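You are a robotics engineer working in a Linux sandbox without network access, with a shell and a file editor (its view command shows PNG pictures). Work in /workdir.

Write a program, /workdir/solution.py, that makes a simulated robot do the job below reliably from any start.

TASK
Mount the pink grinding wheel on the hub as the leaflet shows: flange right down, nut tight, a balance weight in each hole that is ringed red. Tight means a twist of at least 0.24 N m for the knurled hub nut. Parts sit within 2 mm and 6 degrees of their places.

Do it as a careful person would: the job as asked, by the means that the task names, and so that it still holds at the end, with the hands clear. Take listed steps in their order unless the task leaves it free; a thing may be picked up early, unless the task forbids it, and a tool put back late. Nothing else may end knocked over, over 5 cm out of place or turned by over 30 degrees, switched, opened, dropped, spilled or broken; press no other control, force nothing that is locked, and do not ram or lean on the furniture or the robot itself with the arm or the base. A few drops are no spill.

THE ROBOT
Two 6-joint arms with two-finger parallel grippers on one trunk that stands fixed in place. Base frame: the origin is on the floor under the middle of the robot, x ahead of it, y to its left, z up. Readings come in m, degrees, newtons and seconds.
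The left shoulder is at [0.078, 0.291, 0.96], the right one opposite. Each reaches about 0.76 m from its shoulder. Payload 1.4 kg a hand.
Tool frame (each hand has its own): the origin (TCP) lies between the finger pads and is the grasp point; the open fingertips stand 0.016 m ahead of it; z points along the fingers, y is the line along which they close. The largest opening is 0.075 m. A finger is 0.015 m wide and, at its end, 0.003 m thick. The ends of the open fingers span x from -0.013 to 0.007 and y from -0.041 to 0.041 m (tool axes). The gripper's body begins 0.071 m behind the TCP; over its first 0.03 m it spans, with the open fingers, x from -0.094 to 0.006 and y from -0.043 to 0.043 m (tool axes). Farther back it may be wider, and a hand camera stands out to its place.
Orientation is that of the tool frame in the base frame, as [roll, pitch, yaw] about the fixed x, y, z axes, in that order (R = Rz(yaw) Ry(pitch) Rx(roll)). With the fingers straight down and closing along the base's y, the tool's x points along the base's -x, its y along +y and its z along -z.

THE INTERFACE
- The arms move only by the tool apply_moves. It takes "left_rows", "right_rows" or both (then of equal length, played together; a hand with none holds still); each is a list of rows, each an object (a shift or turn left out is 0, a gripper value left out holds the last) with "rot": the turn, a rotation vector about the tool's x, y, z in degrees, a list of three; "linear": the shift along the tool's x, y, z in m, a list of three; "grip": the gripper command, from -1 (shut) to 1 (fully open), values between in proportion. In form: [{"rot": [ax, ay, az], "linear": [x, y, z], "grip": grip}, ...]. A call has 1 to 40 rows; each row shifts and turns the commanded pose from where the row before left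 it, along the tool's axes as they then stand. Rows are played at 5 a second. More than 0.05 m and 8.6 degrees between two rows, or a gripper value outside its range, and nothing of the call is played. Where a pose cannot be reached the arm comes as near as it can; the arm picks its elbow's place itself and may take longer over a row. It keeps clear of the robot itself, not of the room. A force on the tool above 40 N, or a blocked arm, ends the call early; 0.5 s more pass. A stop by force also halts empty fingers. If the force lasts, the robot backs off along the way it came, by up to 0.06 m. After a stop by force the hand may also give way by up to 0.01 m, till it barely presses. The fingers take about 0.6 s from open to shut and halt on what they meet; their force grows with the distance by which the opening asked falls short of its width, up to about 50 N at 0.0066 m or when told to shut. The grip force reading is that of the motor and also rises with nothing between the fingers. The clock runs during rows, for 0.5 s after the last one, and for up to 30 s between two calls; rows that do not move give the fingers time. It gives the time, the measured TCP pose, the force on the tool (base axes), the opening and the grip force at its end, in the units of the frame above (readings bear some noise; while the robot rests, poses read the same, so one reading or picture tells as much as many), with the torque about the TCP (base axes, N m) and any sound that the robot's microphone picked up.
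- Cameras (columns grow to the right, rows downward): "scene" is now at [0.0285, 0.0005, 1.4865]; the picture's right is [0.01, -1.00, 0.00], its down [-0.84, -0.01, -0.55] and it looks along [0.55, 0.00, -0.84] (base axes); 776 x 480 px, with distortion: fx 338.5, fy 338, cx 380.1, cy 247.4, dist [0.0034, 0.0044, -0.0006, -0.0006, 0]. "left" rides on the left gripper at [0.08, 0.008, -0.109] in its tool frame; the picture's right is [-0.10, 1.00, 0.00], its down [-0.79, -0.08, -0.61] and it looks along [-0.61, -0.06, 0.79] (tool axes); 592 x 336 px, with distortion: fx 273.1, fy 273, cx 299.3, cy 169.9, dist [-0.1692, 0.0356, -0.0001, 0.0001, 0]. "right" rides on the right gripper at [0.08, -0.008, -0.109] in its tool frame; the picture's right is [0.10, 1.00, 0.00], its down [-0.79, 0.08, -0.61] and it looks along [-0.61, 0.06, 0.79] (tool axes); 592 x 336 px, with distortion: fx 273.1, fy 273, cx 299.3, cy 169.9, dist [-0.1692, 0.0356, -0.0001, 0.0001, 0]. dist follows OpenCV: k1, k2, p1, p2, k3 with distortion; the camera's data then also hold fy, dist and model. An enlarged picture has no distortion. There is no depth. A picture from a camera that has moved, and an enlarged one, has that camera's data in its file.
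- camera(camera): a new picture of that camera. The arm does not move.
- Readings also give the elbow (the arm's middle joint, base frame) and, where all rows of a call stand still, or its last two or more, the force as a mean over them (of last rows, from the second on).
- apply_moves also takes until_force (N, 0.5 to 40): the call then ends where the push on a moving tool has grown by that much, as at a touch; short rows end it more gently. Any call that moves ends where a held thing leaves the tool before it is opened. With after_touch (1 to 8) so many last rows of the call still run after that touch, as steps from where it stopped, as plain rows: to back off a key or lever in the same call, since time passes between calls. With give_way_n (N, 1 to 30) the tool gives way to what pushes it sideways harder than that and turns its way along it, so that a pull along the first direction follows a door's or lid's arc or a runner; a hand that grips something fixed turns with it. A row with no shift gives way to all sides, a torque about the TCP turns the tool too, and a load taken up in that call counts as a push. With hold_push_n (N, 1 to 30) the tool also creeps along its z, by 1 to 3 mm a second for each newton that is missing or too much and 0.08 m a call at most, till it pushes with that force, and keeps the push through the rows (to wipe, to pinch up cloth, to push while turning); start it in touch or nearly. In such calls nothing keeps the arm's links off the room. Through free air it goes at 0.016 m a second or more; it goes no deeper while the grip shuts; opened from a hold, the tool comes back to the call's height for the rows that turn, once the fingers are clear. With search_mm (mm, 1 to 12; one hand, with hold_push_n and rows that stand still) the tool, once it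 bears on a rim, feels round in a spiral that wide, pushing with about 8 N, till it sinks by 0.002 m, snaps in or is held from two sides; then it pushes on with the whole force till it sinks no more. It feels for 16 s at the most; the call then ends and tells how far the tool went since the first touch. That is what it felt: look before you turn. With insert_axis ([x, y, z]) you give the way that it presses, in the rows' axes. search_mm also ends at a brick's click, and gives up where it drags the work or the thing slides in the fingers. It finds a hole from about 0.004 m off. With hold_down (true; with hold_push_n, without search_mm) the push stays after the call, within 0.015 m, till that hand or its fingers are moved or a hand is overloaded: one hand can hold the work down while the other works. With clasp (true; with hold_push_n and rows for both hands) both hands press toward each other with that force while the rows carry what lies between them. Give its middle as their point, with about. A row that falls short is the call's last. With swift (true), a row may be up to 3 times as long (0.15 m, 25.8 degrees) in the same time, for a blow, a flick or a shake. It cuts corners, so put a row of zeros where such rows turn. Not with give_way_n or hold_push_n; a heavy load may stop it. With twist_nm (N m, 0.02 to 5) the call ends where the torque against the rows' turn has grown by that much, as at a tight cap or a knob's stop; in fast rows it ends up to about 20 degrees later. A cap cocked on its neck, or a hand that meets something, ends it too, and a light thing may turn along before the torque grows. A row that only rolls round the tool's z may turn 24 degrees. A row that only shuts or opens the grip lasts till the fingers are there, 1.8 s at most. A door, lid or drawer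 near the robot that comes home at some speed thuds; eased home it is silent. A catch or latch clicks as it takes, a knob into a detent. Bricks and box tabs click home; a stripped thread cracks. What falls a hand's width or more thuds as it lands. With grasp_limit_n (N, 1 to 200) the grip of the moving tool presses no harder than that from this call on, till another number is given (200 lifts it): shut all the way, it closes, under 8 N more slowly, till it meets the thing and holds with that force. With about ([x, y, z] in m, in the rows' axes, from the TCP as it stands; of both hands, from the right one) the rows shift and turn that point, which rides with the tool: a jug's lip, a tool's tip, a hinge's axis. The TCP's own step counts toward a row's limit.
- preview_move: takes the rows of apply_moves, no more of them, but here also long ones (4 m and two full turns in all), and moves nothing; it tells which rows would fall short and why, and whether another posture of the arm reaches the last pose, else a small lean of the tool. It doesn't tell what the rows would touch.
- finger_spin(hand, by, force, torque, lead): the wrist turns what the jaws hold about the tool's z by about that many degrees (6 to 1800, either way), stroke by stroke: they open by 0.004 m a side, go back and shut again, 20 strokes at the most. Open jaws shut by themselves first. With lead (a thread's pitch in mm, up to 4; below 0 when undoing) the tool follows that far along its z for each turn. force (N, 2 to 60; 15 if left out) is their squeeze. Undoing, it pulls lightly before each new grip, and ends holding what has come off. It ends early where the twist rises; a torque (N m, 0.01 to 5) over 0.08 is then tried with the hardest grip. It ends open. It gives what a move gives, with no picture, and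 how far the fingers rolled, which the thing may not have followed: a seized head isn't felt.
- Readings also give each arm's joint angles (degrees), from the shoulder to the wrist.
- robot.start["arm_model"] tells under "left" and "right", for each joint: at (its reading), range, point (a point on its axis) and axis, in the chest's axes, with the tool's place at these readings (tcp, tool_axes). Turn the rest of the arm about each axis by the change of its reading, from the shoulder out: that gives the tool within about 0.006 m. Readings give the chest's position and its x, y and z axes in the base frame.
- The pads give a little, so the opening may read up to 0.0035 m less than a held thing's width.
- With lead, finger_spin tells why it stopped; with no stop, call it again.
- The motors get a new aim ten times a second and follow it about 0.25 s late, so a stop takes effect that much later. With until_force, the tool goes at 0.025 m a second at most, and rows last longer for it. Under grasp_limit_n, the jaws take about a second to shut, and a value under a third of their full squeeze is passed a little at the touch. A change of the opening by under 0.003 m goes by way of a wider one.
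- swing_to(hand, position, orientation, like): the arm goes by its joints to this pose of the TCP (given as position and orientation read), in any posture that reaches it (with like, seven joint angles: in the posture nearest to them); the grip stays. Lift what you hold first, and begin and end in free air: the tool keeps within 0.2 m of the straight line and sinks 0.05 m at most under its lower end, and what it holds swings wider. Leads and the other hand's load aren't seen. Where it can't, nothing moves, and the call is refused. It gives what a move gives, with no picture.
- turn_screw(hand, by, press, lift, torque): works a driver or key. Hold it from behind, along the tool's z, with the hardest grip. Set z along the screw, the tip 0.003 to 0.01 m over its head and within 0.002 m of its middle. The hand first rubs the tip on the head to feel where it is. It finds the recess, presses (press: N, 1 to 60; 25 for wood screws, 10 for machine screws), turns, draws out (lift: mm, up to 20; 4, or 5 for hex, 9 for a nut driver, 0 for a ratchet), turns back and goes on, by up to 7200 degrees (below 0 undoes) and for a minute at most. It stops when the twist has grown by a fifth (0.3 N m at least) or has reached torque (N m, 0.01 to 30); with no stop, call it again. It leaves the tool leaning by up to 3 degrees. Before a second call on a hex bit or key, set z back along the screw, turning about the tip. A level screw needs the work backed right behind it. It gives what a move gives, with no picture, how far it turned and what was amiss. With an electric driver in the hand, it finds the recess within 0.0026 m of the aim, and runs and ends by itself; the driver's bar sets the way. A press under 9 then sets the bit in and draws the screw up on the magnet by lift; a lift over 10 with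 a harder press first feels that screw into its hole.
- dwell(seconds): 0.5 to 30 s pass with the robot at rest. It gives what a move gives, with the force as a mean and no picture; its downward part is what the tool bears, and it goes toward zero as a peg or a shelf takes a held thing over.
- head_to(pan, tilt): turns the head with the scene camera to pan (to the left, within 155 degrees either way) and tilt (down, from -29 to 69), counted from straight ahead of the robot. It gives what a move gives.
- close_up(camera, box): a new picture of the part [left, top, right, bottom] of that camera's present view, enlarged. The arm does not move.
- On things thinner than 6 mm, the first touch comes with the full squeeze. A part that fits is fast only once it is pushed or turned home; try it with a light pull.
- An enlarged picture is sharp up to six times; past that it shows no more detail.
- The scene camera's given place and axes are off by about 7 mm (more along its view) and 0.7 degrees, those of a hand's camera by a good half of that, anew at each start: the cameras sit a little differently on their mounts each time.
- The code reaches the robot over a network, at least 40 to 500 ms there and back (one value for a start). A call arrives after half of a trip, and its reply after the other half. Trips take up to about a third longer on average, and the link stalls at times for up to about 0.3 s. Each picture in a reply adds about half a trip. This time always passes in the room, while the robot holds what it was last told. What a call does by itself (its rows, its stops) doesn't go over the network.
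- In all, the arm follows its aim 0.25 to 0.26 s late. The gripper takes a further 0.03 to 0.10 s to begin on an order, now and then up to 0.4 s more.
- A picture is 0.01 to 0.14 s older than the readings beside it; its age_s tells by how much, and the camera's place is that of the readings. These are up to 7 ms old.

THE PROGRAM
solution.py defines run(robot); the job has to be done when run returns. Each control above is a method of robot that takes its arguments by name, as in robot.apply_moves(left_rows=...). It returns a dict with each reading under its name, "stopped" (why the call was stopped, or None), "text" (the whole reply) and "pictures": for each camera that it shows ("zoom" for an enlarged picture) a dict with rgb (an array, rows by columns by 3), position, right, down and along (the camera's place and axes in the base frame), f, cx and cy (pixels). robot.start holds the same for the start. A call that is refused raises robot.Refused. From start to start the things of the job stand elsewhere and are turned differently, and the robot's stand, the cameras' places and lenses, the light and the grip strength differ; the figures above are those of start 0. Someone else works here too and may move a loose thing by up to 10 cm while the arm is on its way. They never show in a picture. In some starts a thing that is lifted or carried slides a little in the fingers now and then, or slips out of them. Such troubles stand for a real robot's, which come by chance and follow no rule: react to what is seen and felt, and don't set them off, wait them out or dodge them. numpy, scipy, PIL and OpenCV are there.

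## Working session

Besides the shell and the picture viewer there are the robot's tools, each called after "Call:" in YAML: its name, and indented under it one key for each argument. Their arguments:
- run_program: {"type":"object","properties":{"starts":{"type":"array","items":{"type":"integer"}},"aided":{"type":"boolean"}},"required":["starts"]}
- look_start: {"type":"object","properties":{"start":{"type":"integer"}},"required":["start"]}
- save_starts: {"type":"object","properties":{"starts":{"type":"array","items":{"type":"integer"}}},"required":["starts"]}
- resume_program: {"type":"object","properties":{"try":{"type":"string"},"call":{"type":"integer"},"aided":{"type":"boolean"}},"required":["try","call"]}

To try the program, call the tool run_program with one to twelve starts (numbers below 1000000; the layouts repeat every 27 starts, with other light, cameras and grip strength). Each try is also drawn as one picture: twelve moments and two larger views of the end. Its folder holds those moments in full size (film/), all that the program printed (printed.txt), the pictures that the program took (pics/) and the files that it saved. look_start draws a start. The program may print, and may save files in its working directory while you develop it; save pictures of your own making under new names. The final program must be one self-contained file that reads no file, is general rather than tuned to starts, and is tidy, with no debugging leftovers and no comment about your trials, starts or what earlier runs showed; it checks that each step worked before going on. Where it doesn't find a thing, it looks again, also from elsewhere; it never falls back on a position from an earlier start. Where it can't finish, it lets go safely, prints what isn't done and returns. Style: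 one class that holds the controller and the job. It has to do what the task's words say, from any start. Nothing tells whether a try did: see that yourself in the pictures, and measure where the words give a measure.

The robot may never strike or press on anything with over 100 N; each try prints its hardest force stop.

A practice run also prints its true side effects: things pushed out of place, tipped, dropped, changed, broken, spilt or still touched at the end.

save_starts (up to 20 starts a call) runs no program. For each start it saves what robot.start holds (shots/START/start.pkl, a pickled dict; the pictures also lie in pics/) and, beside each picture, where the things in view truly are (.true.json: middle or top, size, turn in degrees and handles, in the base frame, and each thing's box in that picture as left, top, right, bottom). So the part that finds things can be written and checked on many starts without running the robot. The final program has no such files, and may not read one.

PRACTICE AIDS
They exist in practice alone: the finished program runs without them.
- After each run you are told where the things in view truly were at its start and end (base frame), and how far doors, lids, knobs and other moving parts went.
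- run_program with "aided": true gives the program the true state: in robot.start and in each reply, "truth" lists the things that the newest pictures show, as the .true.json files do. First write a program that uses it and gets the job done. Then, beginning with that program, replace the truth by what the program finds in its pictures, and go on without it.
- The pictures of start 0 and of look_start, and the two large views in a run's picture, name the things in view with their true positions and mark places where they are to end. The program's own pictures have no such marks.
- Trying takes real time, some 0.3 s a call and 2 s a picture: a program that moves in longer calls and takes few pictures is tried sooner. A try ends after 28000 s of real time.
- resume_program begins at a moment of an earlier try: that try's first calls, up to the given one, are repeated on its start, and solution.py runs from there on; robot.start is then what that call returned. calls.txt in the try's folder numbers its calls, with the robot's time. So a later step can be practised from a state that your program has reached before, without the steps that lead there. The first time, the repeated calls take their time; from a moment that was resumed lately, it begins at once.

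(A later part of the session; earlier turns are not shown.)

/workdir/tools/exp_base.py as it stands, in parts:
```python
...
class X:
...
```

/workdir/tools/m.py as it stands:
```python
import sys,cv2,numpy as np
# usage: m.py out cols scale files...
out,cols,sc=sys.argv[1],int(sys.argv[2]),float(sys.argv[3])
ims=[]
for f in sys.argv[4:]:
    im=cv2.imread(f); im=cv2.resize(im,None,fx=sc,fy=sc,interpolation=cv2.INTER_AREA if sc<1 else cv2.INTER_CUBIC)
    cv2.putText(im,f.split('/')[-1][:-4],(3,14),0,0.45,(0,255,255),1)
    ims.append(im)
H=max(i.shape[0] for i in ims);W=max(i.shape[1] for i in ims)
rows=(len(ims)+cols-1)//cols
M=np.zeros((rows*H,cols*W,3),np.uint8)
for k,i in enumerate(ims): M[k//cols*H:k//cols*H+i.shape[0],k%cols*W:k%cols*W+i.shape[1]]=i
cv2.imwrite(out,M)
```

```bash
cd /workdir; d=$(ls -d runs/* | tail -1); ls $d/pics/*.png | wc -l; python3 tools/m.py pics/a.png 4 0.75 $(ls $d/pics/*.png | grep -v 000_ | tail -n +2 | head -16);  python3 tools/m.py pics/b.png 4 0.75 $(ls $d/pics/*.png | grep -v 000_ | tail -n +18)
```

```text
35
```

View /workdir/pics/a.png

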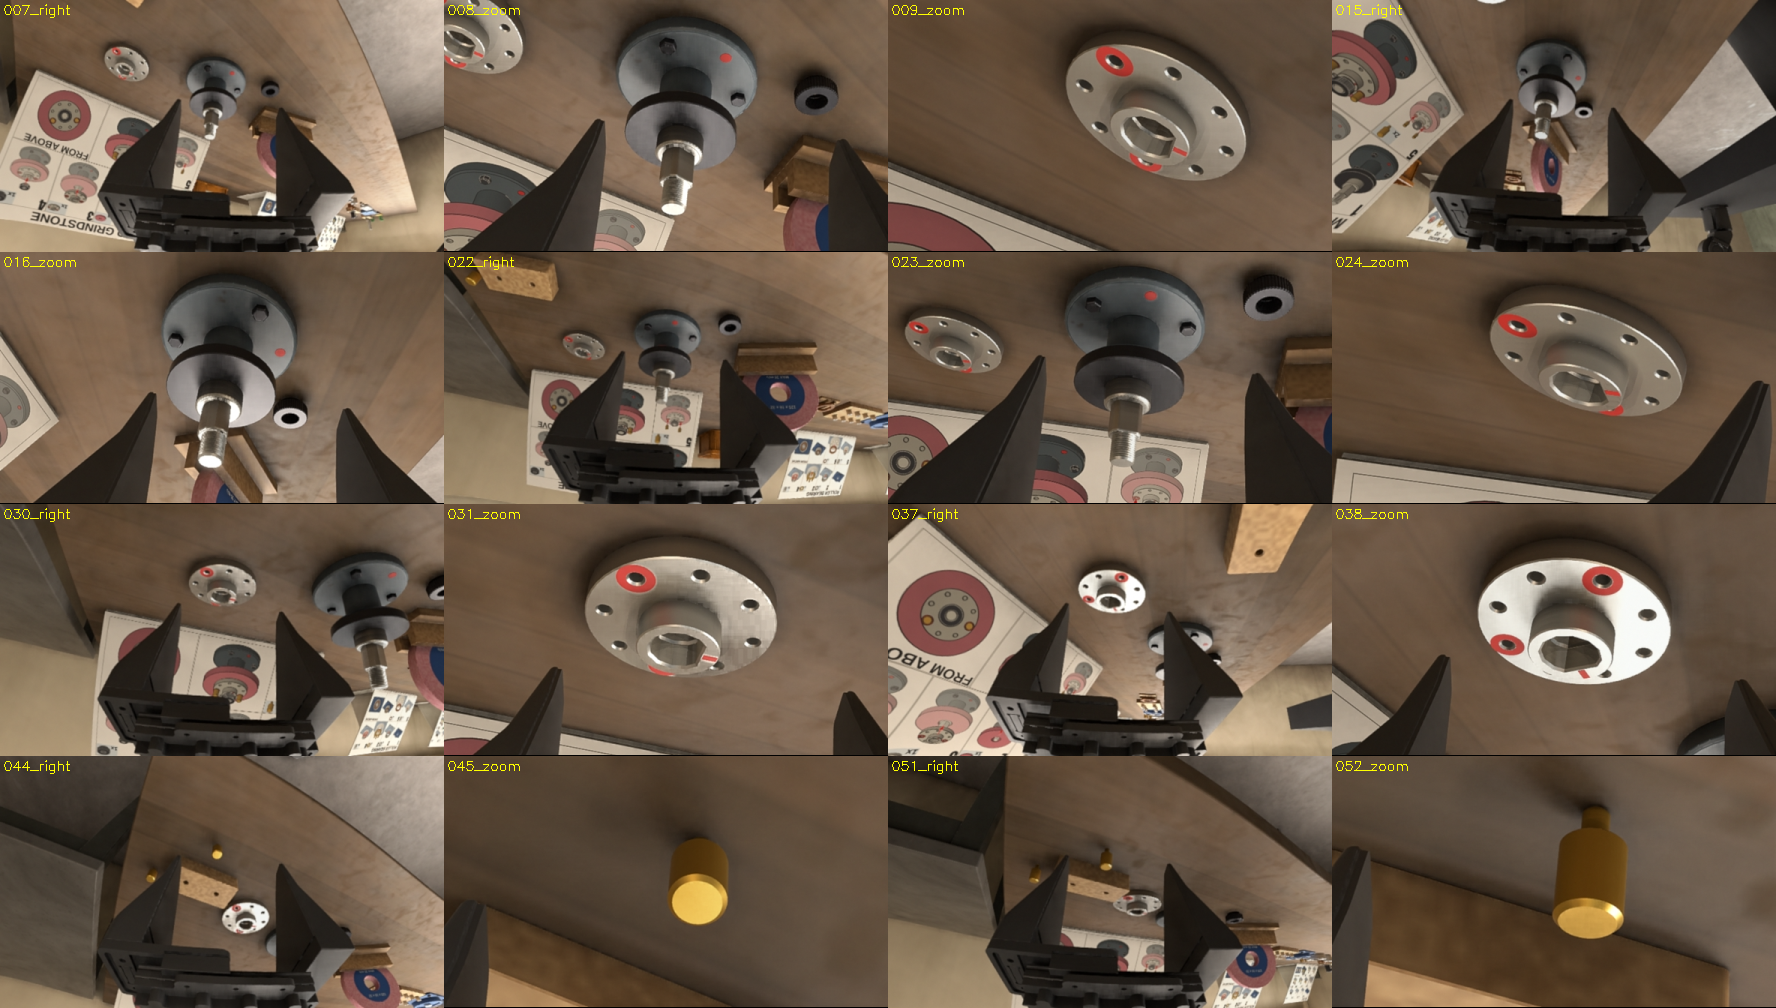

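View /workdir/pics/b.png

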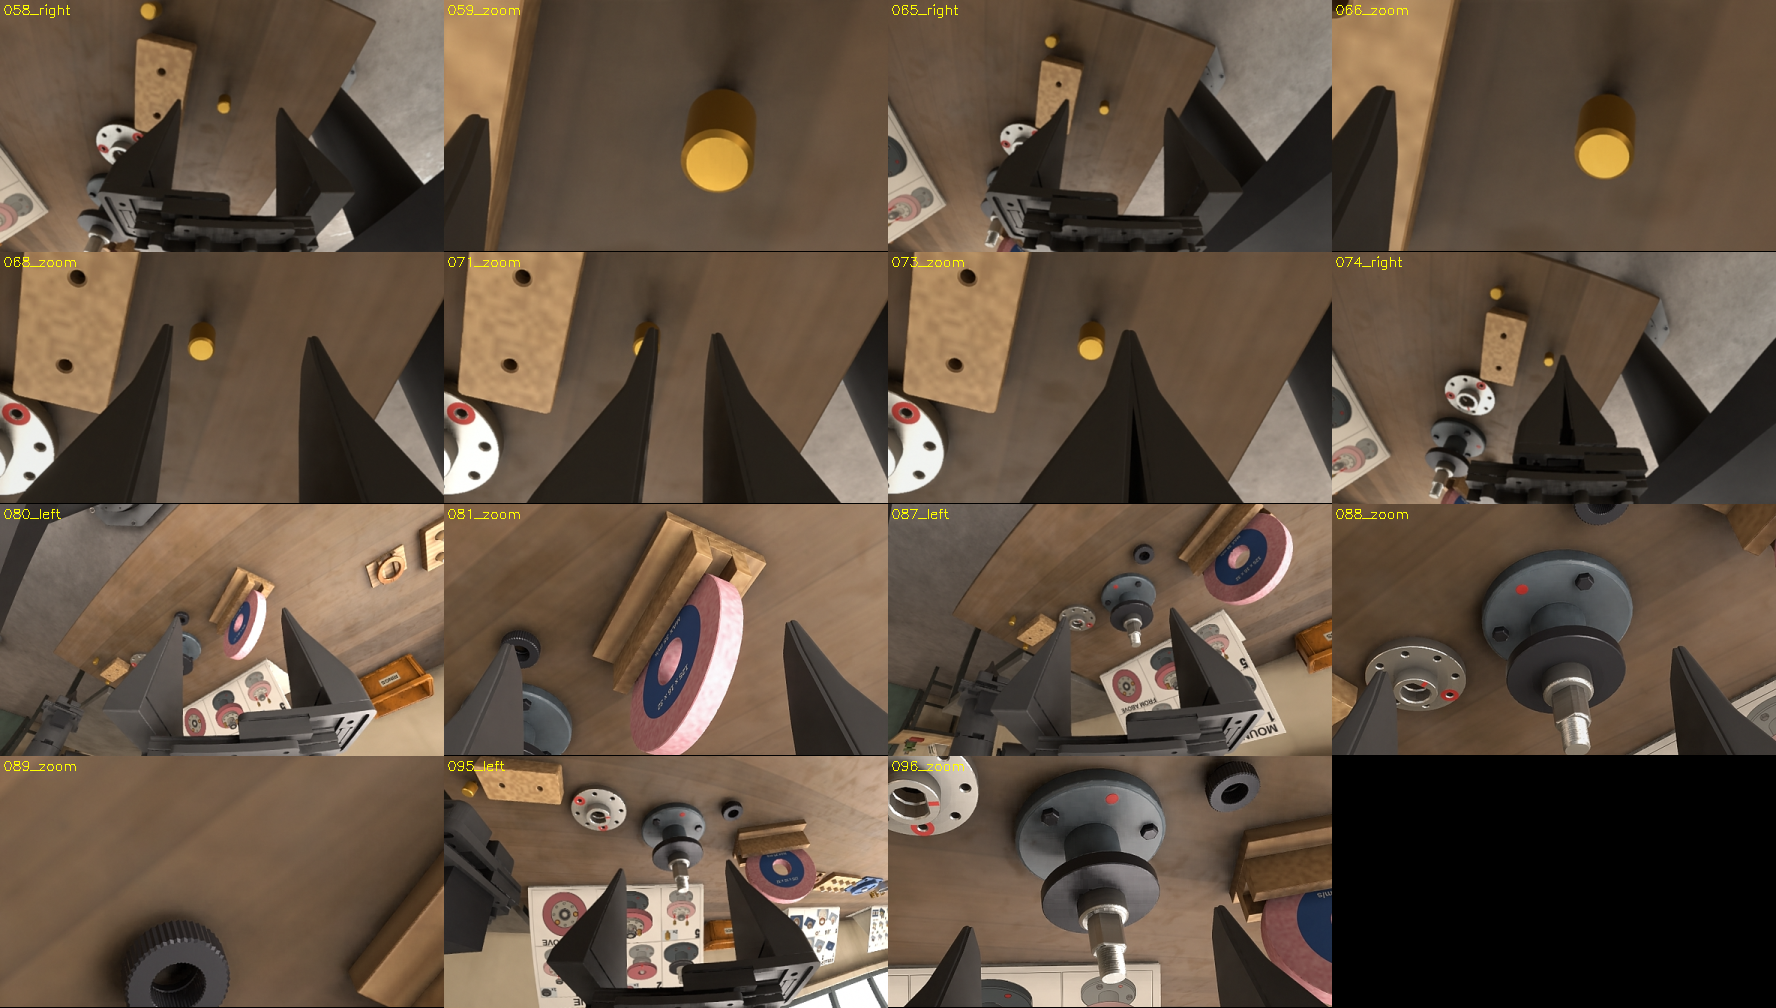

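```bash
cd /workdir; mkdir -p data; cp -r runs/007_start7 runs/004_start7 data/; rm -rf data/*/film; d=runs/007_start7/pics; python3 - <<'E'
import cv2,numpy as np
d='runs/007_start7/pics/'
def c(n,x0,y0,x1,y1,s):
    im=cv2.imread(d+n+'_zoom.png')[y0:y1,x0:x1][::-1,::-1]
    im=(255*(im/255.)**.7).astype(np.uint8)
    return cv2.resize(im,None,fx=s,fy=s,interpolation=cv2.INTER_CUBIC)
a=np.hstack([c('096',160,5,380,315,2.6),c('023',220,0,440,310,2.6),c('016',200,10,420,320,2.6)])
cv2.imwrite('pics/a.png',a)
E
```

```text
(no output)
```

View /workdir/pics/a.png

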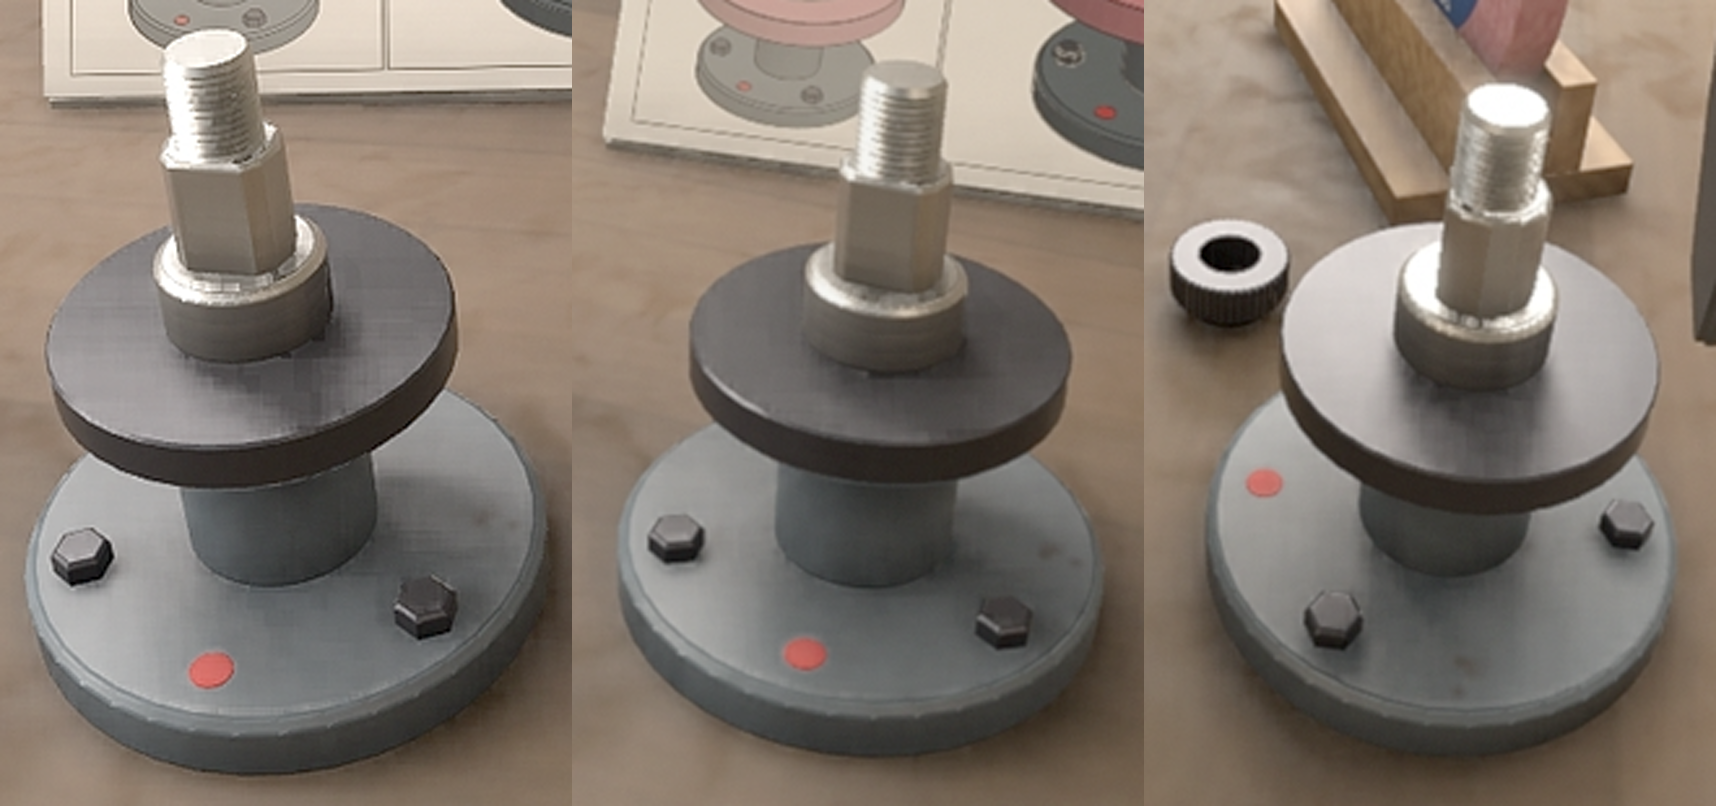

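```bash
cd /workdir; cat > tools/vis.py <<'E'
import numpy as np,cv2,json
from scipy.spatial.transform import Rotation as Rot
np.set_printoptions(precision=2,suppress=True,linewidth=170)
def load(path):
    c={k:(np.array(v) if isinstance(v,list) else v) for k,v in json.load(open(path+'.json')).items()}
    c['rgb']=cv2.imread(path+'.png')[:,:,::-1].copy();return c
def frame(p,R=np.eye(3)):
    T=np.eye(4);T[:3,:3]=R;T[:3,3]=p;return T
def project(c,X):
    d=(X-c['position'])@np.array([c['right'],c['down'],c['along']]).T
    xy=d[...,:2]/d[...,2:]
    k=c.get('dist',[0,0]);r2=(xy**2).sum(-1,keepdims=True)
    return xy*(1+k[0]*r2+k[1]*r2*r2)*c['f']+[c['cx'],c['cy']]
def outline(m,T,c,step=5):
    """points, tangents (part frame, m) and ids"""
    eye=(c['position']-T[:3,3])@T[:3,:3]*1000;px=c['f']/np.linalg.norm(eye)
    P,D,I=[],[],[]
    for k,(r,z,*o) in enumerate(m['rings']):
        n=int(np.clip(2*np.pi*r*px/step,10,90));a=np.arange(n)*2*np.pi/n;o=o or (0,0)
        ox,oy=o[0]*np.cos(np.radians(o[1])),o[0]*np.sin(np.radians(o[1]))
        P.append(np.c_[ox+r*np.cos(a),oy+r*np.sin(a),z+0*a]);D.append(np.c_[-np.sin(a),np.cos(a),0*a]);I+=[k]*n
    for k,(r,z0,z1) in enumerate(m['sides']):
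        n=int(np.clip((z1-z0)*px/step,2,30));z=np.linspace(z0,z1,n+2)[1:-1]
        for sg in(-1,1):
            a=np.arctan2(eye[1],eye[0])+sg*np.arccos(min(1,r/np.hypot(*eye[:2])))
            P.append(np.c_[r*np.cos(a)+0*z,r*np.sin(a)+0*z,z]);D.append(np.c_[0*z,0*z,sg+0*z]);I+=[100+k]*n
    P,D,I=np.vstack(P),np.vstack(D),np.array(I)
    ray=eye-P;ray/=np.linalg.norm(ray,axis=1)[:,None]
    S=P[:,None]+ray[:,None]*np.geomspace(.5,130,48)[:,None]
    rr=np.hypot(S[...,0],S[...,1]);pr=np.array(m['profile'],float)
    hid=((rr<np.interp(S[...,2],pr[:,1],pr[:,0],0,0)-.03)&(rr>m.get('bore',-1)+.03)).any(1)
    return P[~hid]/1000,D[~hid],I[~hid]
def measure(c,uv,nrm,reach):
    if 'img' not in c: c['img']=cv2.GaussianBlur(np.sqrt(c['rgb'].astype(np.float32)+8)*16,(0,0),.7)
    s=np.arange(-reach-1.5,reach+1.6,.5);tan=nrm[:,::-1]*[1,-1]
    g=uv[:,None,None]+nrm[:,None,None]*s[None,:,None,None]+tan[:,None,None]*np.array([-2.,0,2])[None,None,:,None]
    g=g.reshape(len(uv),-1,2).astype(np.float32)
    v=cv2.remap(c['img'],g[...,0],g[...,1],cv2.INTER_LINEAR,borderMode=cv2.BORDER_REPLICATE).reshape(len(uv),len(s),3,3).mean(2)
    e=np.linalg.norm(v[:,2:]-v[:,:-2],axis=2);s=s[2:-2]
    l,mid,r=e[:,:-2],e[:,1:-1],e[:,2:]
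    pk=(mid>l)&(mid>=r)&(mid>2.5)
    sc=pk*np.sqrt(mid)*np.exp(-(s/reach)**2)
    k=sc.argmax(1);i=np.arange(len(uv))
    off=s[k]+.25*(l-r)[i,k]/np.minimum((l+r-2*mid)[i,k],-1e-6)
    ok=sc[i,k]>0
    return np.where(ok,off,0),ok*np.minimum(mid[i,k]/8,1)
def linear(m,T,c,reach):
    P,D,I=outline(m,T,c);X=P@T[:3,:3].T+T[:3,3]
    uv=project(c,X);H,W=c['rgb'].shape[:2]
    ok=(uv>2).all(1)&(uv<[W-3,H-3]).all(1);P,D,I,X,uv=P[ok],D[ok],I[ok],X[ok],uv[ok]
    t=project(c,X+1e-5*D@T[:3,:3].T)-uv;n=t[:,::-1]*[1,-1];n/=np.linalg.norm(n,axis=1)[:,None]
    G=np.stack([((project(c,X+1e-6*e)-uv)*n).sum(1)*1e6 for e in np.eye(3)],1)
    off,w=measure(c,uv,n,reach)
    return np.c_[G,np.cross(X-T[:3,3],G)],off,w,P,I,G,uv,n
def fit(m,T,cams,sig=(.02,.02,.02,.1,.1,.1),reaches=(10,8,6,5,4,3,3,2.5,2.5)):
    T0=T;T=T.copy();L=1/np.array(sig)**2
    for reach in reaches:
        A,b,w=[np.concatenate(v) for v in zip(*[linear(m,T,c,reach)[:3] for c in cams])]
        e0=np.r_[T0[:3,3]-T[:3,3],Rot.from_matrix(T0[:3,:3]@T[:3,:3].T).as_rotvec()];d=np.zeros(6)
        for it in range(5):
            s=reach/4*(2 if it<2 else 1);ww=w/(1+((b-A@d)/s)**2)**2/(s*3)**2
            N=A.T@(A*ww[:,None])+np.diag(L);d=np.linalg.solve(N,A.T@(ww*b)+L*e0)
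        T[:3,3]+=d[:3];T[:3,:3]=Rot.from_rotvec(d[3:]).as_matrix()@T[:3,:3]
    return T,np.mean((w>0)&(np.abs(b-A@d)<.8)),np.sqrt(np.diag(np.linalg.inv(N)))
def search(m,T,c,win=80,scales=(.92,.96,1,1.04,1.08)):
    im=cv2.GaussianBlur(np.sqrt(cv2.resize(c['rgb'],None,fx=.5,fy=.5,interpolation=cv2.INTER_AREA).astype(np.float32)+8)*16,(0,0),.6)
    gx,gy=cv2.Sobel(im,-1,1,0)/8,cv2.Sobel(im,-1,0,1)/8;tot=(gx**2+gy**2).sum(2)
    w=win//2;maps=[]
    for k in range(12):
        a=k*np.pi/12;e=((gx*np.cos(a)+gy*np.sin(a))**2).sum(2)
        s=(e/(tot+1e-6))**4*tot/(tot+9);s=cv2.GaussianBlur(s.astype(np.float32),(0,0),1.)
        maps.append(np.pad(s,2*w+400))
    best=(-1,T)
    for sc in scales:
        T1=T.copy();T1[:3,3]=c['position']+(T[:3,3]-c['position'])*sc
        P,D,I=outline(m,T1,c);X=P@T[:3,:3].T+T1[:3,3];uv=project(c,X);t=project(c,X+1e-5*D@T[:3,:3].T)-uv
        k=np.round((np.arctan2(t[:,1],t[:,0])+np.pi/2)/np.pi*12).astype(int)%12
        S=np.zeros((2*w+1,2*w+1),np.float32)
        for (u,v),kk in zip(np.round(uv/2).astype(int)+w+400,k): S+=maps[kk][v:v+2*w+1,u:u+2*w+1]
        S/=len(k);v,u=np.unravel_index(S.argmax(),S.shape)
        if S.max()>best[0]:
            T1[:3,3]+=(c['right']*(u-w)+c['down']*(v-w))*2/c['f']*((X.mean(0)-c['position'])@c['along']);best=(S.max(),T1)
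    return best[1],best[0]
def draw(c,items,s=2):
    im=cv2.resize((255*(c['rgb'][:,:,::-1]/255.)**.75).astype(np.uint8),None,fx=s,fy=s,interpolation=cv2.INTER_CUBIC);U=[]
    for m,T in items:
        A,off,w,P,I,G,uv,n=linear(m,T,c,2.5)
        for p,o,ww in zip(uv,off,w): cv2.circle(im,tuple(np.round(((p+.5)*s-.5)*16).astype(int)),16,(0,255,0) if ww>0 and abs(o)<.8 else (255,0,255),-1,cv2.LINE_AA,4)
        U.append(uv)
    U=np.vstack(U)*s;a=np.maximum(U.min(0)-15,0).astype(int);b=(U.max(0)+15).astype(int)
    im=im[a[1]:b[1],a[0]:b[0]]
    return im[::-1,::-1] if c['down'][2]>0 else im
def tile(ims,out,W=1800):
    rows=[[]]
    for i in ims:
        if sum(j.shape[1] for j in rows[-1])+i.shape[1]>W: rows.append([])
        rows[-1].append(i)
    M=[]
    for r in rows:
        H=max(i.shape[0] for i in r);m=np.zeros((H,W,3),np.uint8);x=0
        for i in r: m[:i.shape[0],x:x+i.shape[1]]=i;x+=i.shape[1]
        M.append(m)
    cv2.imwrite(out,np.vstack(M))
def bundle(make,par,free,views,iters=(4,4,3,3,2.5,2.5,2),prior=2.):
    """views: list of [cam,T]; refines par[free] and each T"""
    p0=dict(par)
    for reach in iters:
        m=make(par);n=len(free);rows=[];B=[];Wt=[]
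        for k,v in enumerate(views):
            A,off,w,P,I,G,uv,nn=linear(m,v[1],v[0],reach);Gp=G@v[1][:3,:3]
            R=np.zeros((len(off),n+6*len(views)));R[:,n+6*k:n+6*k+6]=A
            for j,f in enumerate(free):
                m2=make({**par,f:par[f]+.01});dP=np.zeros_like(P)
                for i,(a,b) in enumerate(zip(m['rings'],m2['rings'])):
                    s=I==i;cen=lambda a:np.array([a[2]*np.cos(np.radians(a[3])),a[2]*np.sin(np.radians(a[3]))]) if len(a)>2 else np.zeros(2)
                    dP[s,:2]=(P[s,:2]*1000-cen(a))*(b[0]/a[0]-1)+cen(b)-cen(a);dP[s,2]=b[1]-a[1]
                for i,(a,b) in enumerate(zip(m['sides'],m2['sides'])):
                    s=I==100+i;dP[s,:2]=P[s,:2]*1000*(b[0]/a[0]-1)
                R[:,j]=(Gp*dP).sum(1)/1000/.01
            rows.append(R);B.append(off);Wt.append(w)
        A,b,w=np.vstack(rows),np.concatenate(B),np.concatenate(Wt)
        L=np.r_[np.full(n,1/prior**2),np.tile(1/np.array([.05,.05,.05,.1,.1,.1])**2,len(views))];d=np.zeros(len(L))
        for it in range(6):
            s=reach/4;ww=w/(1+((b-A@d)/s)**2)**2/(s*3)**2;N=A.T@(A*ww[:,None])+np.diag(L);d=np.linalg.solve(N,A.T@(ww*b))
        for j,f in enumerate(free): par[f]+=d[j]
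        for k,v in enumerate(views):
            e=d[n+6*k:n+6*k+6];v[1][:3,3]+=e[:3];v[1][:3,:3]=Rot.from_rotvec(e[3:]).as_matrix()@v[1][:3,:3]
    sd=np.sqrt(np.diag(np.linalg.inv(N)))
    print({f:f'{par[f]:.2f}+-{sd[j]:.2f}' for j,f in enumerate(free)})
E
cat > /tmp/t.py <<'E'
import sys;sys.path.insert(0,'tools')
from vis import *
def flange(p):
    return dict(profile=[(38,0),(38,p['zd']),(p['rb'],p['zd']+.01),(p['rb'],p['zb']),(p['rb2'],p['zt'])],bore=10.5,
      rings=[(38,p['z0']),(p['rd'],p['zd']+.05),(p['rb2'],p['zt']),(p['rb'],p['zd']+.1)]+[(p['rh'],p['zd']+.1,p['R'],45*k) for k in range(8)]+[(p['rr'],p['zd']+.1+p['dr'],p['R'],a) for a in(0,225)],sides=[(38,0,p['zd']),(p['rb'],p['zd'],p['zb'])])
par=dict(zd=8,rb=16.5,zb=21,rb2=16,zt=22,z0=.3,rd=37.7,rh=3.3,R=30,rr=7,dr=0)
views=[]
for n in ['004_start7/pics/009','007_start7/pics/009','007_start7/pics/024','007_start7/pics/031','007_start7/pics/038']:
    c=load('data/'+n+'_zoom');T=frame([.579,-.084,.74],Rot.from_euler('z',10,degrees=True).as_matrix())
    T,s=search(flange(par),T,c,120);T,q,sd=fit(flange(par),T,[c]);print(n,s,q,T[:3,3]*1000,Rot.from_matrix(T[:3,:3]).as_rotvec(degrees=True));views.append([c,T])
bundle(flange,par,['rb','rb2','zt','z0','rd','rh','R','rr','dr'],views)
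tile([draw(c,[(flange(par),T)]) for c,T in views],'pics/a.png')
E
python3 /tmp/t.py
```

```text
004_start7/pics/009 0.65295297 0.5409836065573771 [574.95 -91.22 744.75] [-0.74 -1.21 11.84]
007_start7/pics/009 0.6269837 0.5636363636363636 [574.7  -78.96 728.87] [ 0.68  1.56 10.78]
007_start7/pics/024 0.60507905 0.5405405405405406 [579.33 -81.04 730.35] [ 0.66  1.46 11.33]
007_start7/pics/031 0.6261244 0.5461956521739131 [582.49 -78.91 733.24] [ 1.14  1.41 10.69]
007_start7/pics/038 0.62998706 0.5392405063291139 [576.31 -76.51 734.64] [1.35 1.76 9.65]
{'rb': '16.49+-0.07', 'rb2': '15.92+-0.05', 'zt': '20.69+-0.08', 'z0': '-0.79+-0.16', 'rd': '37.99+-0.08', 'rh': '2.76+-0.06', 'R': '30.51+-0.08', 'rr': '7.08+-0.05', 'dr': '0.52+-0.08'}
```

View /workdir/pics/a.png

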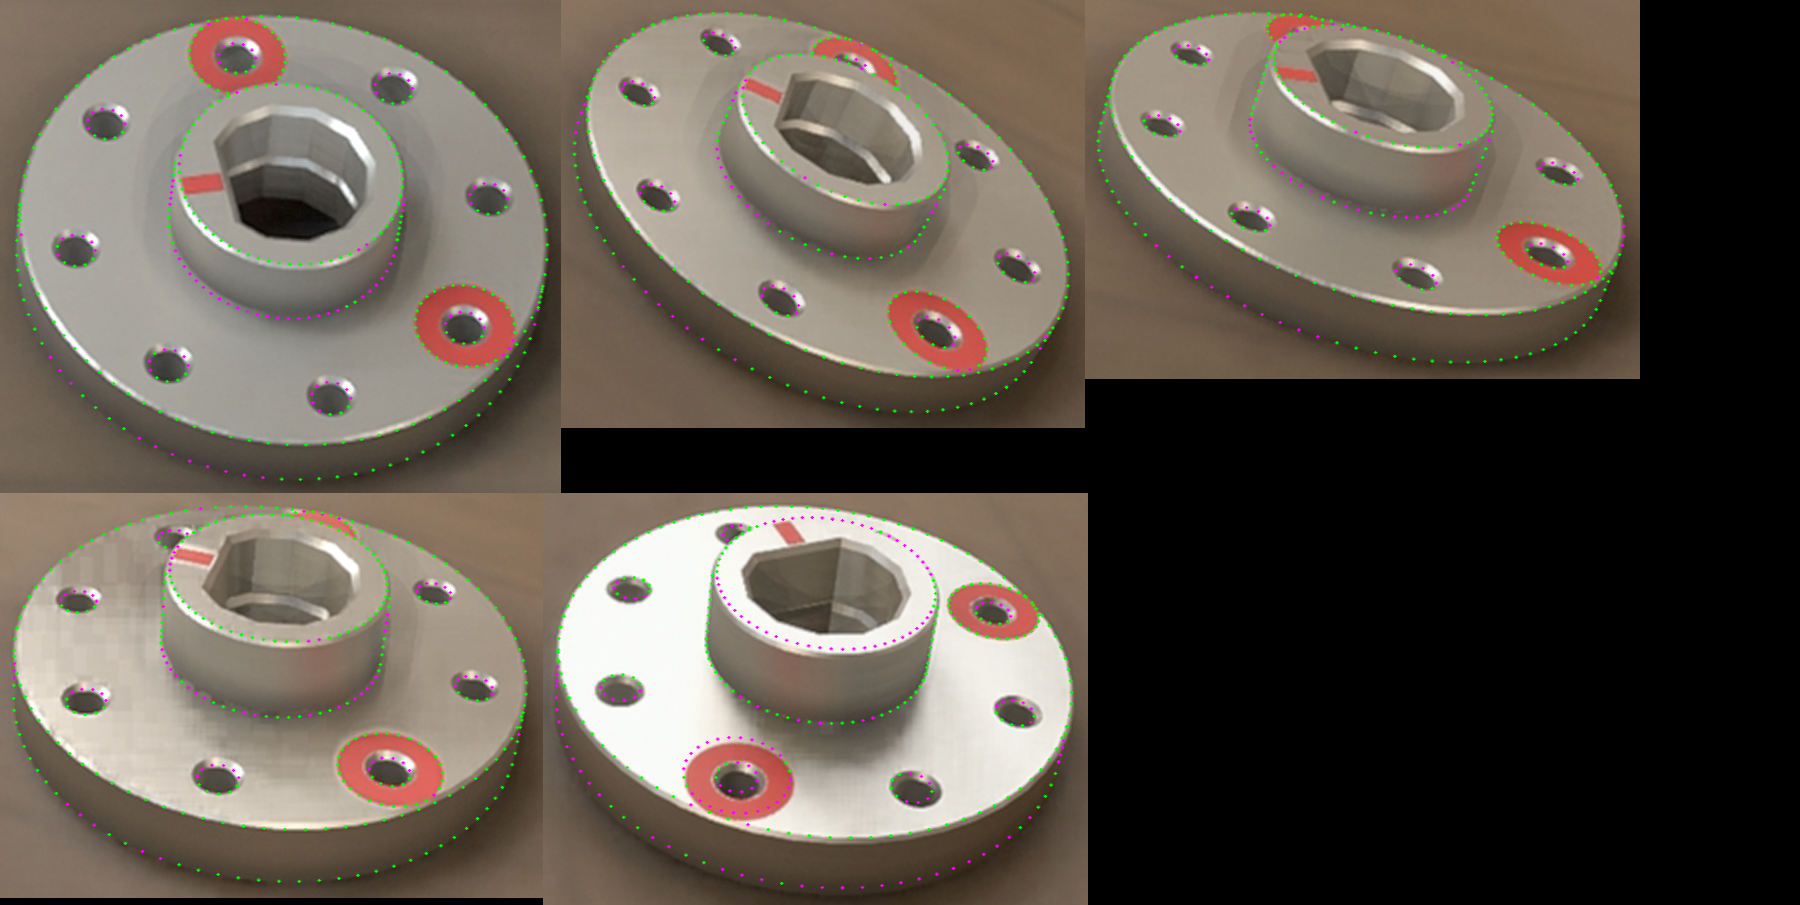

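```bash
cd /workdir; cat > /tmp/t.py <<'E'
import sys;sys.path.insert(0,'tools')
from vis import *
def hub(p):
    return dict(profile=[(52,0),(52,p['z1']-2),(p['r1'],p['z1']),(p['rc'],p['z1']+.01),(p['rc'],p['z2']-.01),(p['rp'],p['z2']),(p['rp'],p['z3']),(p['rs'],p['z3']+.01),(p['rs'],p['z4']),(9,p['z4']+.01),(9,p['z5']),(p['rt'],p['z5']+.01),(p['rt'],p['z6'])],
      rings=[(52,0),(p['r1'],p['z1']+.05),(p['rc'],p['z1']+.1),(p['rp'],p['z2']),(p['rp'],p['z3']+.05),(p['rs'],p['z3']+.1),(p['rs'],p['z4']+.05),(p['rt'],p['z6']),(p['rd'],p['zd'],p['Rd'],0)],
      sides=[(52,0,9),(p['rc'],p['z1'],p['z2']),(p['rp'],p['z2'],p['z3']),(p['rs'],p['z3'],p['z4']),(p['rt'],p['z5'],p['z6'])])
par=dict(z1=11,r1=51,rc=18,z2=48,rp=37,z3=56,rs=15.5,z4=70,z5=94,rt=7.5,z6=110,rd=4,zd=12,Rd=39)
views=[]
for n in ['004_start7/pics/008','007_start7/pics/001','007_start7/pics/008','007_start7/pics/016','007_start7/pics/023','007_start7/pics/088','007_start7/pics/096']:
    c=load('data/'+n+'_zoom');T=frame([.492,.04,.74],Rot.from_euler('z',180,degrees=True).as_matrix())
    T,s=search(hub(par),T,c,120);T,q,sd=fit(hub(par),T,[c]);views.append([c,T])
bundle(hub,par,[k for k in par if k!='z5'],views,iters=(12,12,10,10,8,8,6,6,4,4,3,3,2,2))
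for c,T in views: print(T[:3,3]*1000,Rot.from_matrix(T[:3,:3]@np.diag([-1,-1,1])).as_rotvec(degrees=True))
tile([draw(c,[(hub(par),T)],1.7) for c,T in views],'pics/a.png')
E
python3 /tmp/t.py
```

```text
{'z1': '10.47+-0.23', 'r1': '52.02+-0.10', 'rc': '18.07+-0.12', 'z2': '53.77+-0.28', 'rp': '38.01+-0.08', 'z3': '62.08+-0.29', 'rs': '15.73+-0.06', 'z4': '75.18+-0.32', 'rt': '7.02+-0.07', 'z6': '117.30+-0.39', 'rd': '4.00+-0.09', 'zd': '12.35+-0.54', 'Rd': '40.10+-0.34'}
[499.63  42.86 739.77] [-0.47 -0.16  0.06]
[500.42  44.18 740.6 ] [-0.44 -0.16  0.14]
[501.29  56.7  728.58] [ 0.58  2.02 -0.33]
[494.24  56.01 732.82] [ 0.97  2.31 -0.35]
[506.77  53.37 729.99] [ 0.51  1.74 -0.68]
[515.46  31.83 757.93] [-4.43 -1.88  2.46]
[500.29  32.29 744.26] [-5.18 -1.07  2.71]
```

View /workdir/pics/a.png

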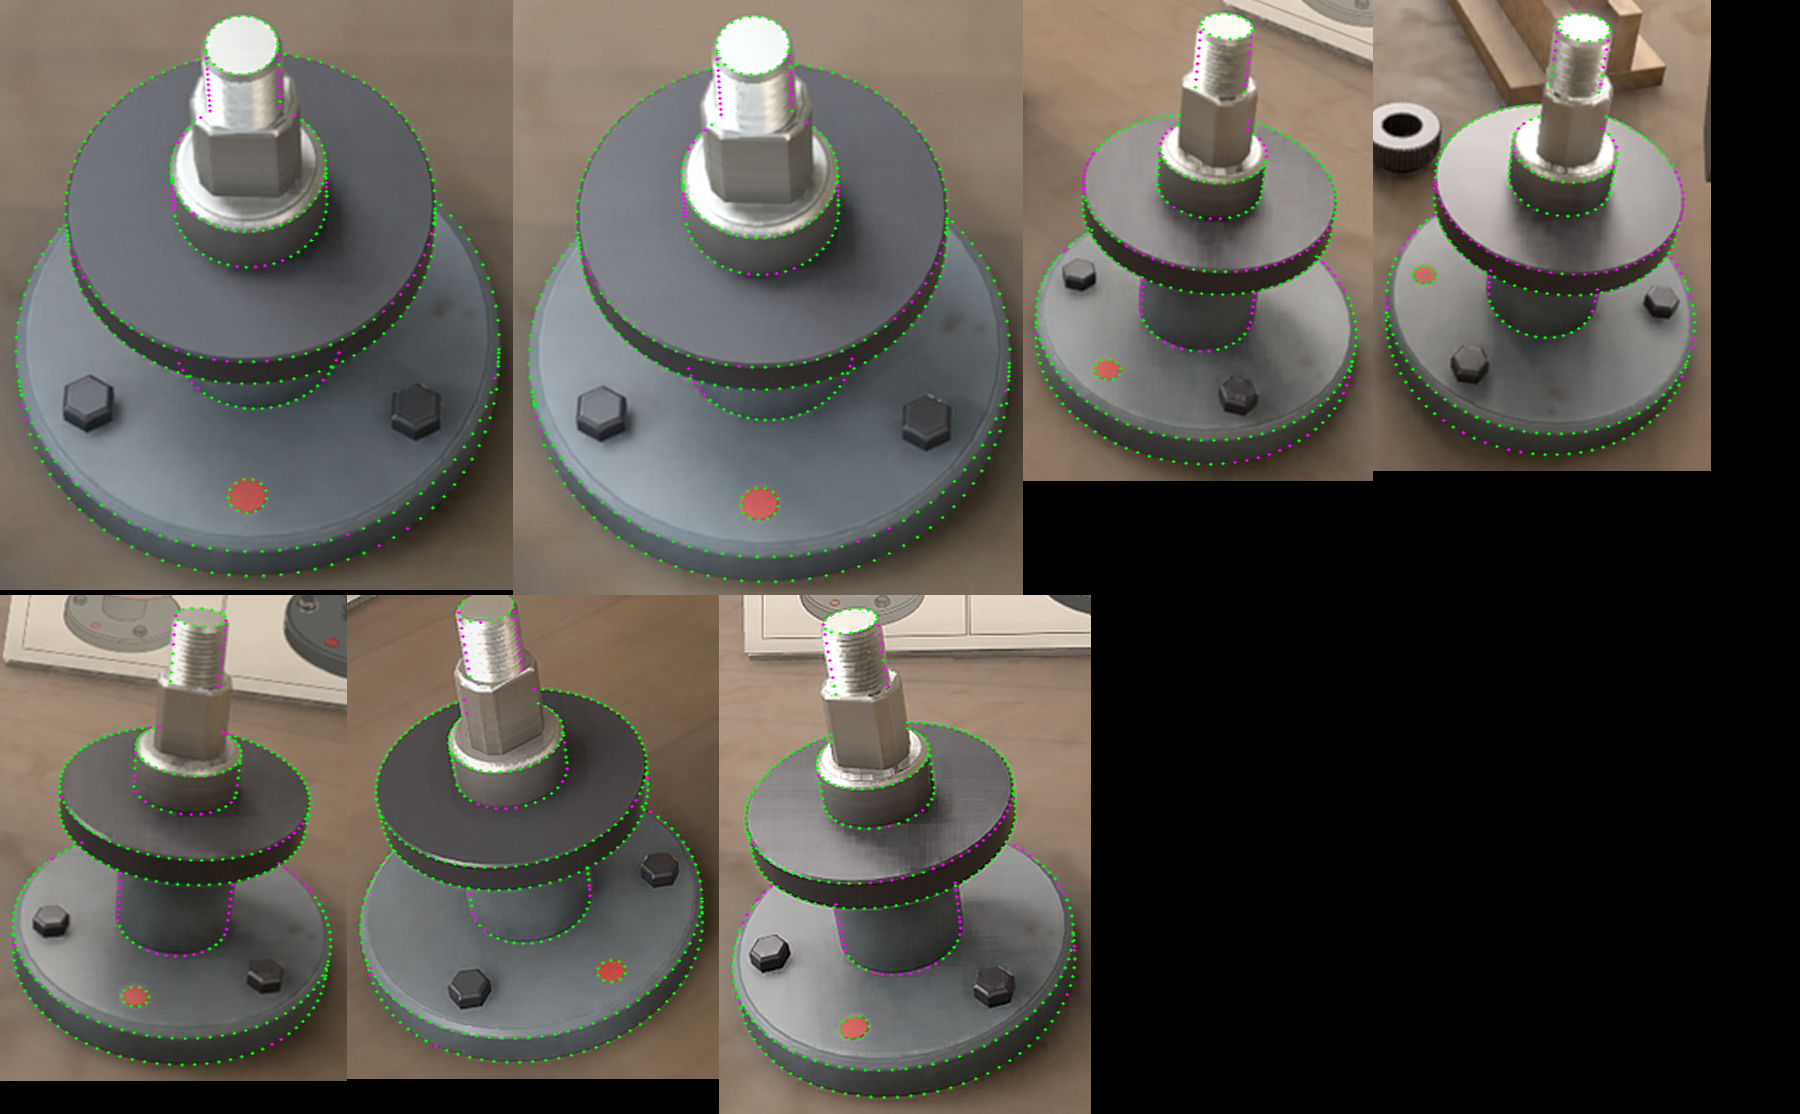

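```bash
cd /workdir
cat > /tmp/t.py <<'E'
import sys;sys.path.insert(0,'tools')
from vis import *
ims=[]
def do(make,par,free,names,T0,s,win=120,**k):
    views=[]
    for n in names:
        c=load('data/'+n+'_zoom')
        T,sc=search(make(par),T0,c,win);T,q,sd=fit(make(par),T,[c],**k);views.append([c,T])
    bundle(make,par,free,views,iters=(6,6,4,4,3,3,2,2))
    for c,T in views: print(T[:3,3]*1000,Rot.from_matrix(T[:3,:3]@T0[:3,:3].T).as_rotvec(degrees=True))
    ims.extend([draw(c,[(make(par),T)],s) for c,T in views])
def weight(p):
    return dict(profile=[(p['rp'],0),(p['rp'],p['z1']-1.01),(5,p['z1']-1),(6,p['z1']),(6,p['z2']),(p['rt'],23)],
      rings=[(p['rp'],p['z0']),(6,p['z1']),(6,p['z2']),(p['rt'],23)],sides=[(p['rp'],0,6),(6,p['z1'],p['z2'])])
do(weight,dict(rp=2.4,z0=.5,z1=8,z2=22,rt=5),['rp','z0','z1','z2','rt'],['007_start7/pics/'+n for n in('045','052','059','066')],frame([.385,-.164,.74]),2.5)
def nut(p):
    return dict(profile=[(15.3,0),(15.3,16)],bore=p['rb'],rings=[(15.3,p['z0']),(15.3,16),(p['rb'],16)],sides=[(15.3,0,16)])
do(nut,dict(rb=8,z0=0),['rb','z0'],['004_start7/pics/011','007_start7/pics/023','007_start7/pics/008'],frame([.439,.124,.74]),2.5,50)
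def wheel(p):
    return dict(profile=[(62.5,-8),(62.5,8)],bore=p['rb'],rings=[(r,s*p['h']) for r in (62.5,p['rl'],p['rb']) for s in(-1,1)],sides=[(62.5,-8,8)])
do(wheel,dict(rb=16,rl=39,h=8.05),['rb','rl'],['004_start7/pics/010','007_start7/pics/081'],frame([.488,.24,.814],Rot.from_euler('yz',[90,26],degrees=True).as_matrix()),2)
def flange(p):
    return dict(profile=[(38,0),(38,p['zd']),(p['rb'],p['zd']+.01),(p['rb'],p['zb']),(p['rb2'],p['zt'])],bore=10.5,
      rings=[(38,p['z0']),(38,p['zd']+.05),(p['rb2'],p['zt']),(p['rb'],p['zf'])]+[(p['rh'],p['zh'],p['R'],45*k) for k in range(8)]+[(p['rr'],p['zr'],p['R2'],a) for a in(-90,135)],sides=[(38,0,p['zd']),(p['rb'],p['zd'],p['zb'])])
n=len(ims)
do(flange,dict(zd=9.4,rb=16.5,zb=21,rb2=16,zt=22,z0=.6,zf=10,zh=10,rh=3.4,R=30.5,R2=30.5,rr=7,zr=10),['rb','rb2','zt','z0','zf','zh','rh','R','R2','rr','zr'],['004_start7/pics/009','007_start7/pics/009','007_start7/pics/024','007_start7/pics/031'],frame([.579,-.084,.74],Rot.from_euler('z',100,degrees=True).as_matrix()),2)
tile(ims[:n+1],'pics/a.png')
E
python3 /tmp/t.py
```

```text
{'rp': '2.45+-0.06', 'z0': '0.12+-0.24', 'z1': '7.46+-0.15', 'z2': '21.92+-0.06', 'rt': '5.03+-0.03'}
[ 383.78 -158.33  730.93] [ 0.84  1.51 -0.01]
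[ 391.12 -155.97  729.61] [ 0.99  1.22 -0.01]
[ 376.05 -160.46  729.07] [ 1.19  2.35 -0.01]
[ 375.23 -161.11  729.76] [ 1.53  2.36 -0.01]
{'rb': '8.63+-0.05', 'z0': '0.56+-0.42'}
[444.65 118.89 724.68] [-0.29 -0.15 -0.  ]
[447.91 130.61 728.98] [1.29 1.77 0.01]
[435.6  124.35 737.88] [-1.95  0.53  0.  ]
{'rb': '17.08+-0.12', 'rl': '40.17+-0.09'}
[486.72 235.05 810.62] [-0.01  0.01 -0.19]
[509.16 238.06 825.19] [ 0.88 -1.74  2.54]
{'rb': '16.48+-0.08', 'rb2': '15.92+-0.05', 'zt': '22.08+-0.08', 'z0': '0.60+-0.12', 'zf': '10.40+-0.17', 'zh': '10.11+-0.07', 'rh': '3.37+-0.04', 'R': '30.49+-0.05', 'R2': '30.52+-0.08', 'rr': '7.08+-0.05', 'zr': '10.03+-0.09'}
[576.07 -91.4  742.01] [-0.45 -0.12  0.27]
[576.2  -78.81 725.99] [ 0.57  1.84 -0.3 ]
[581.34 -81.56 727.53] [ 0.55  1.66 -0.29]
[583.62 -78.44 730.8 ] [ 1.05  1.66 -0.09]
```

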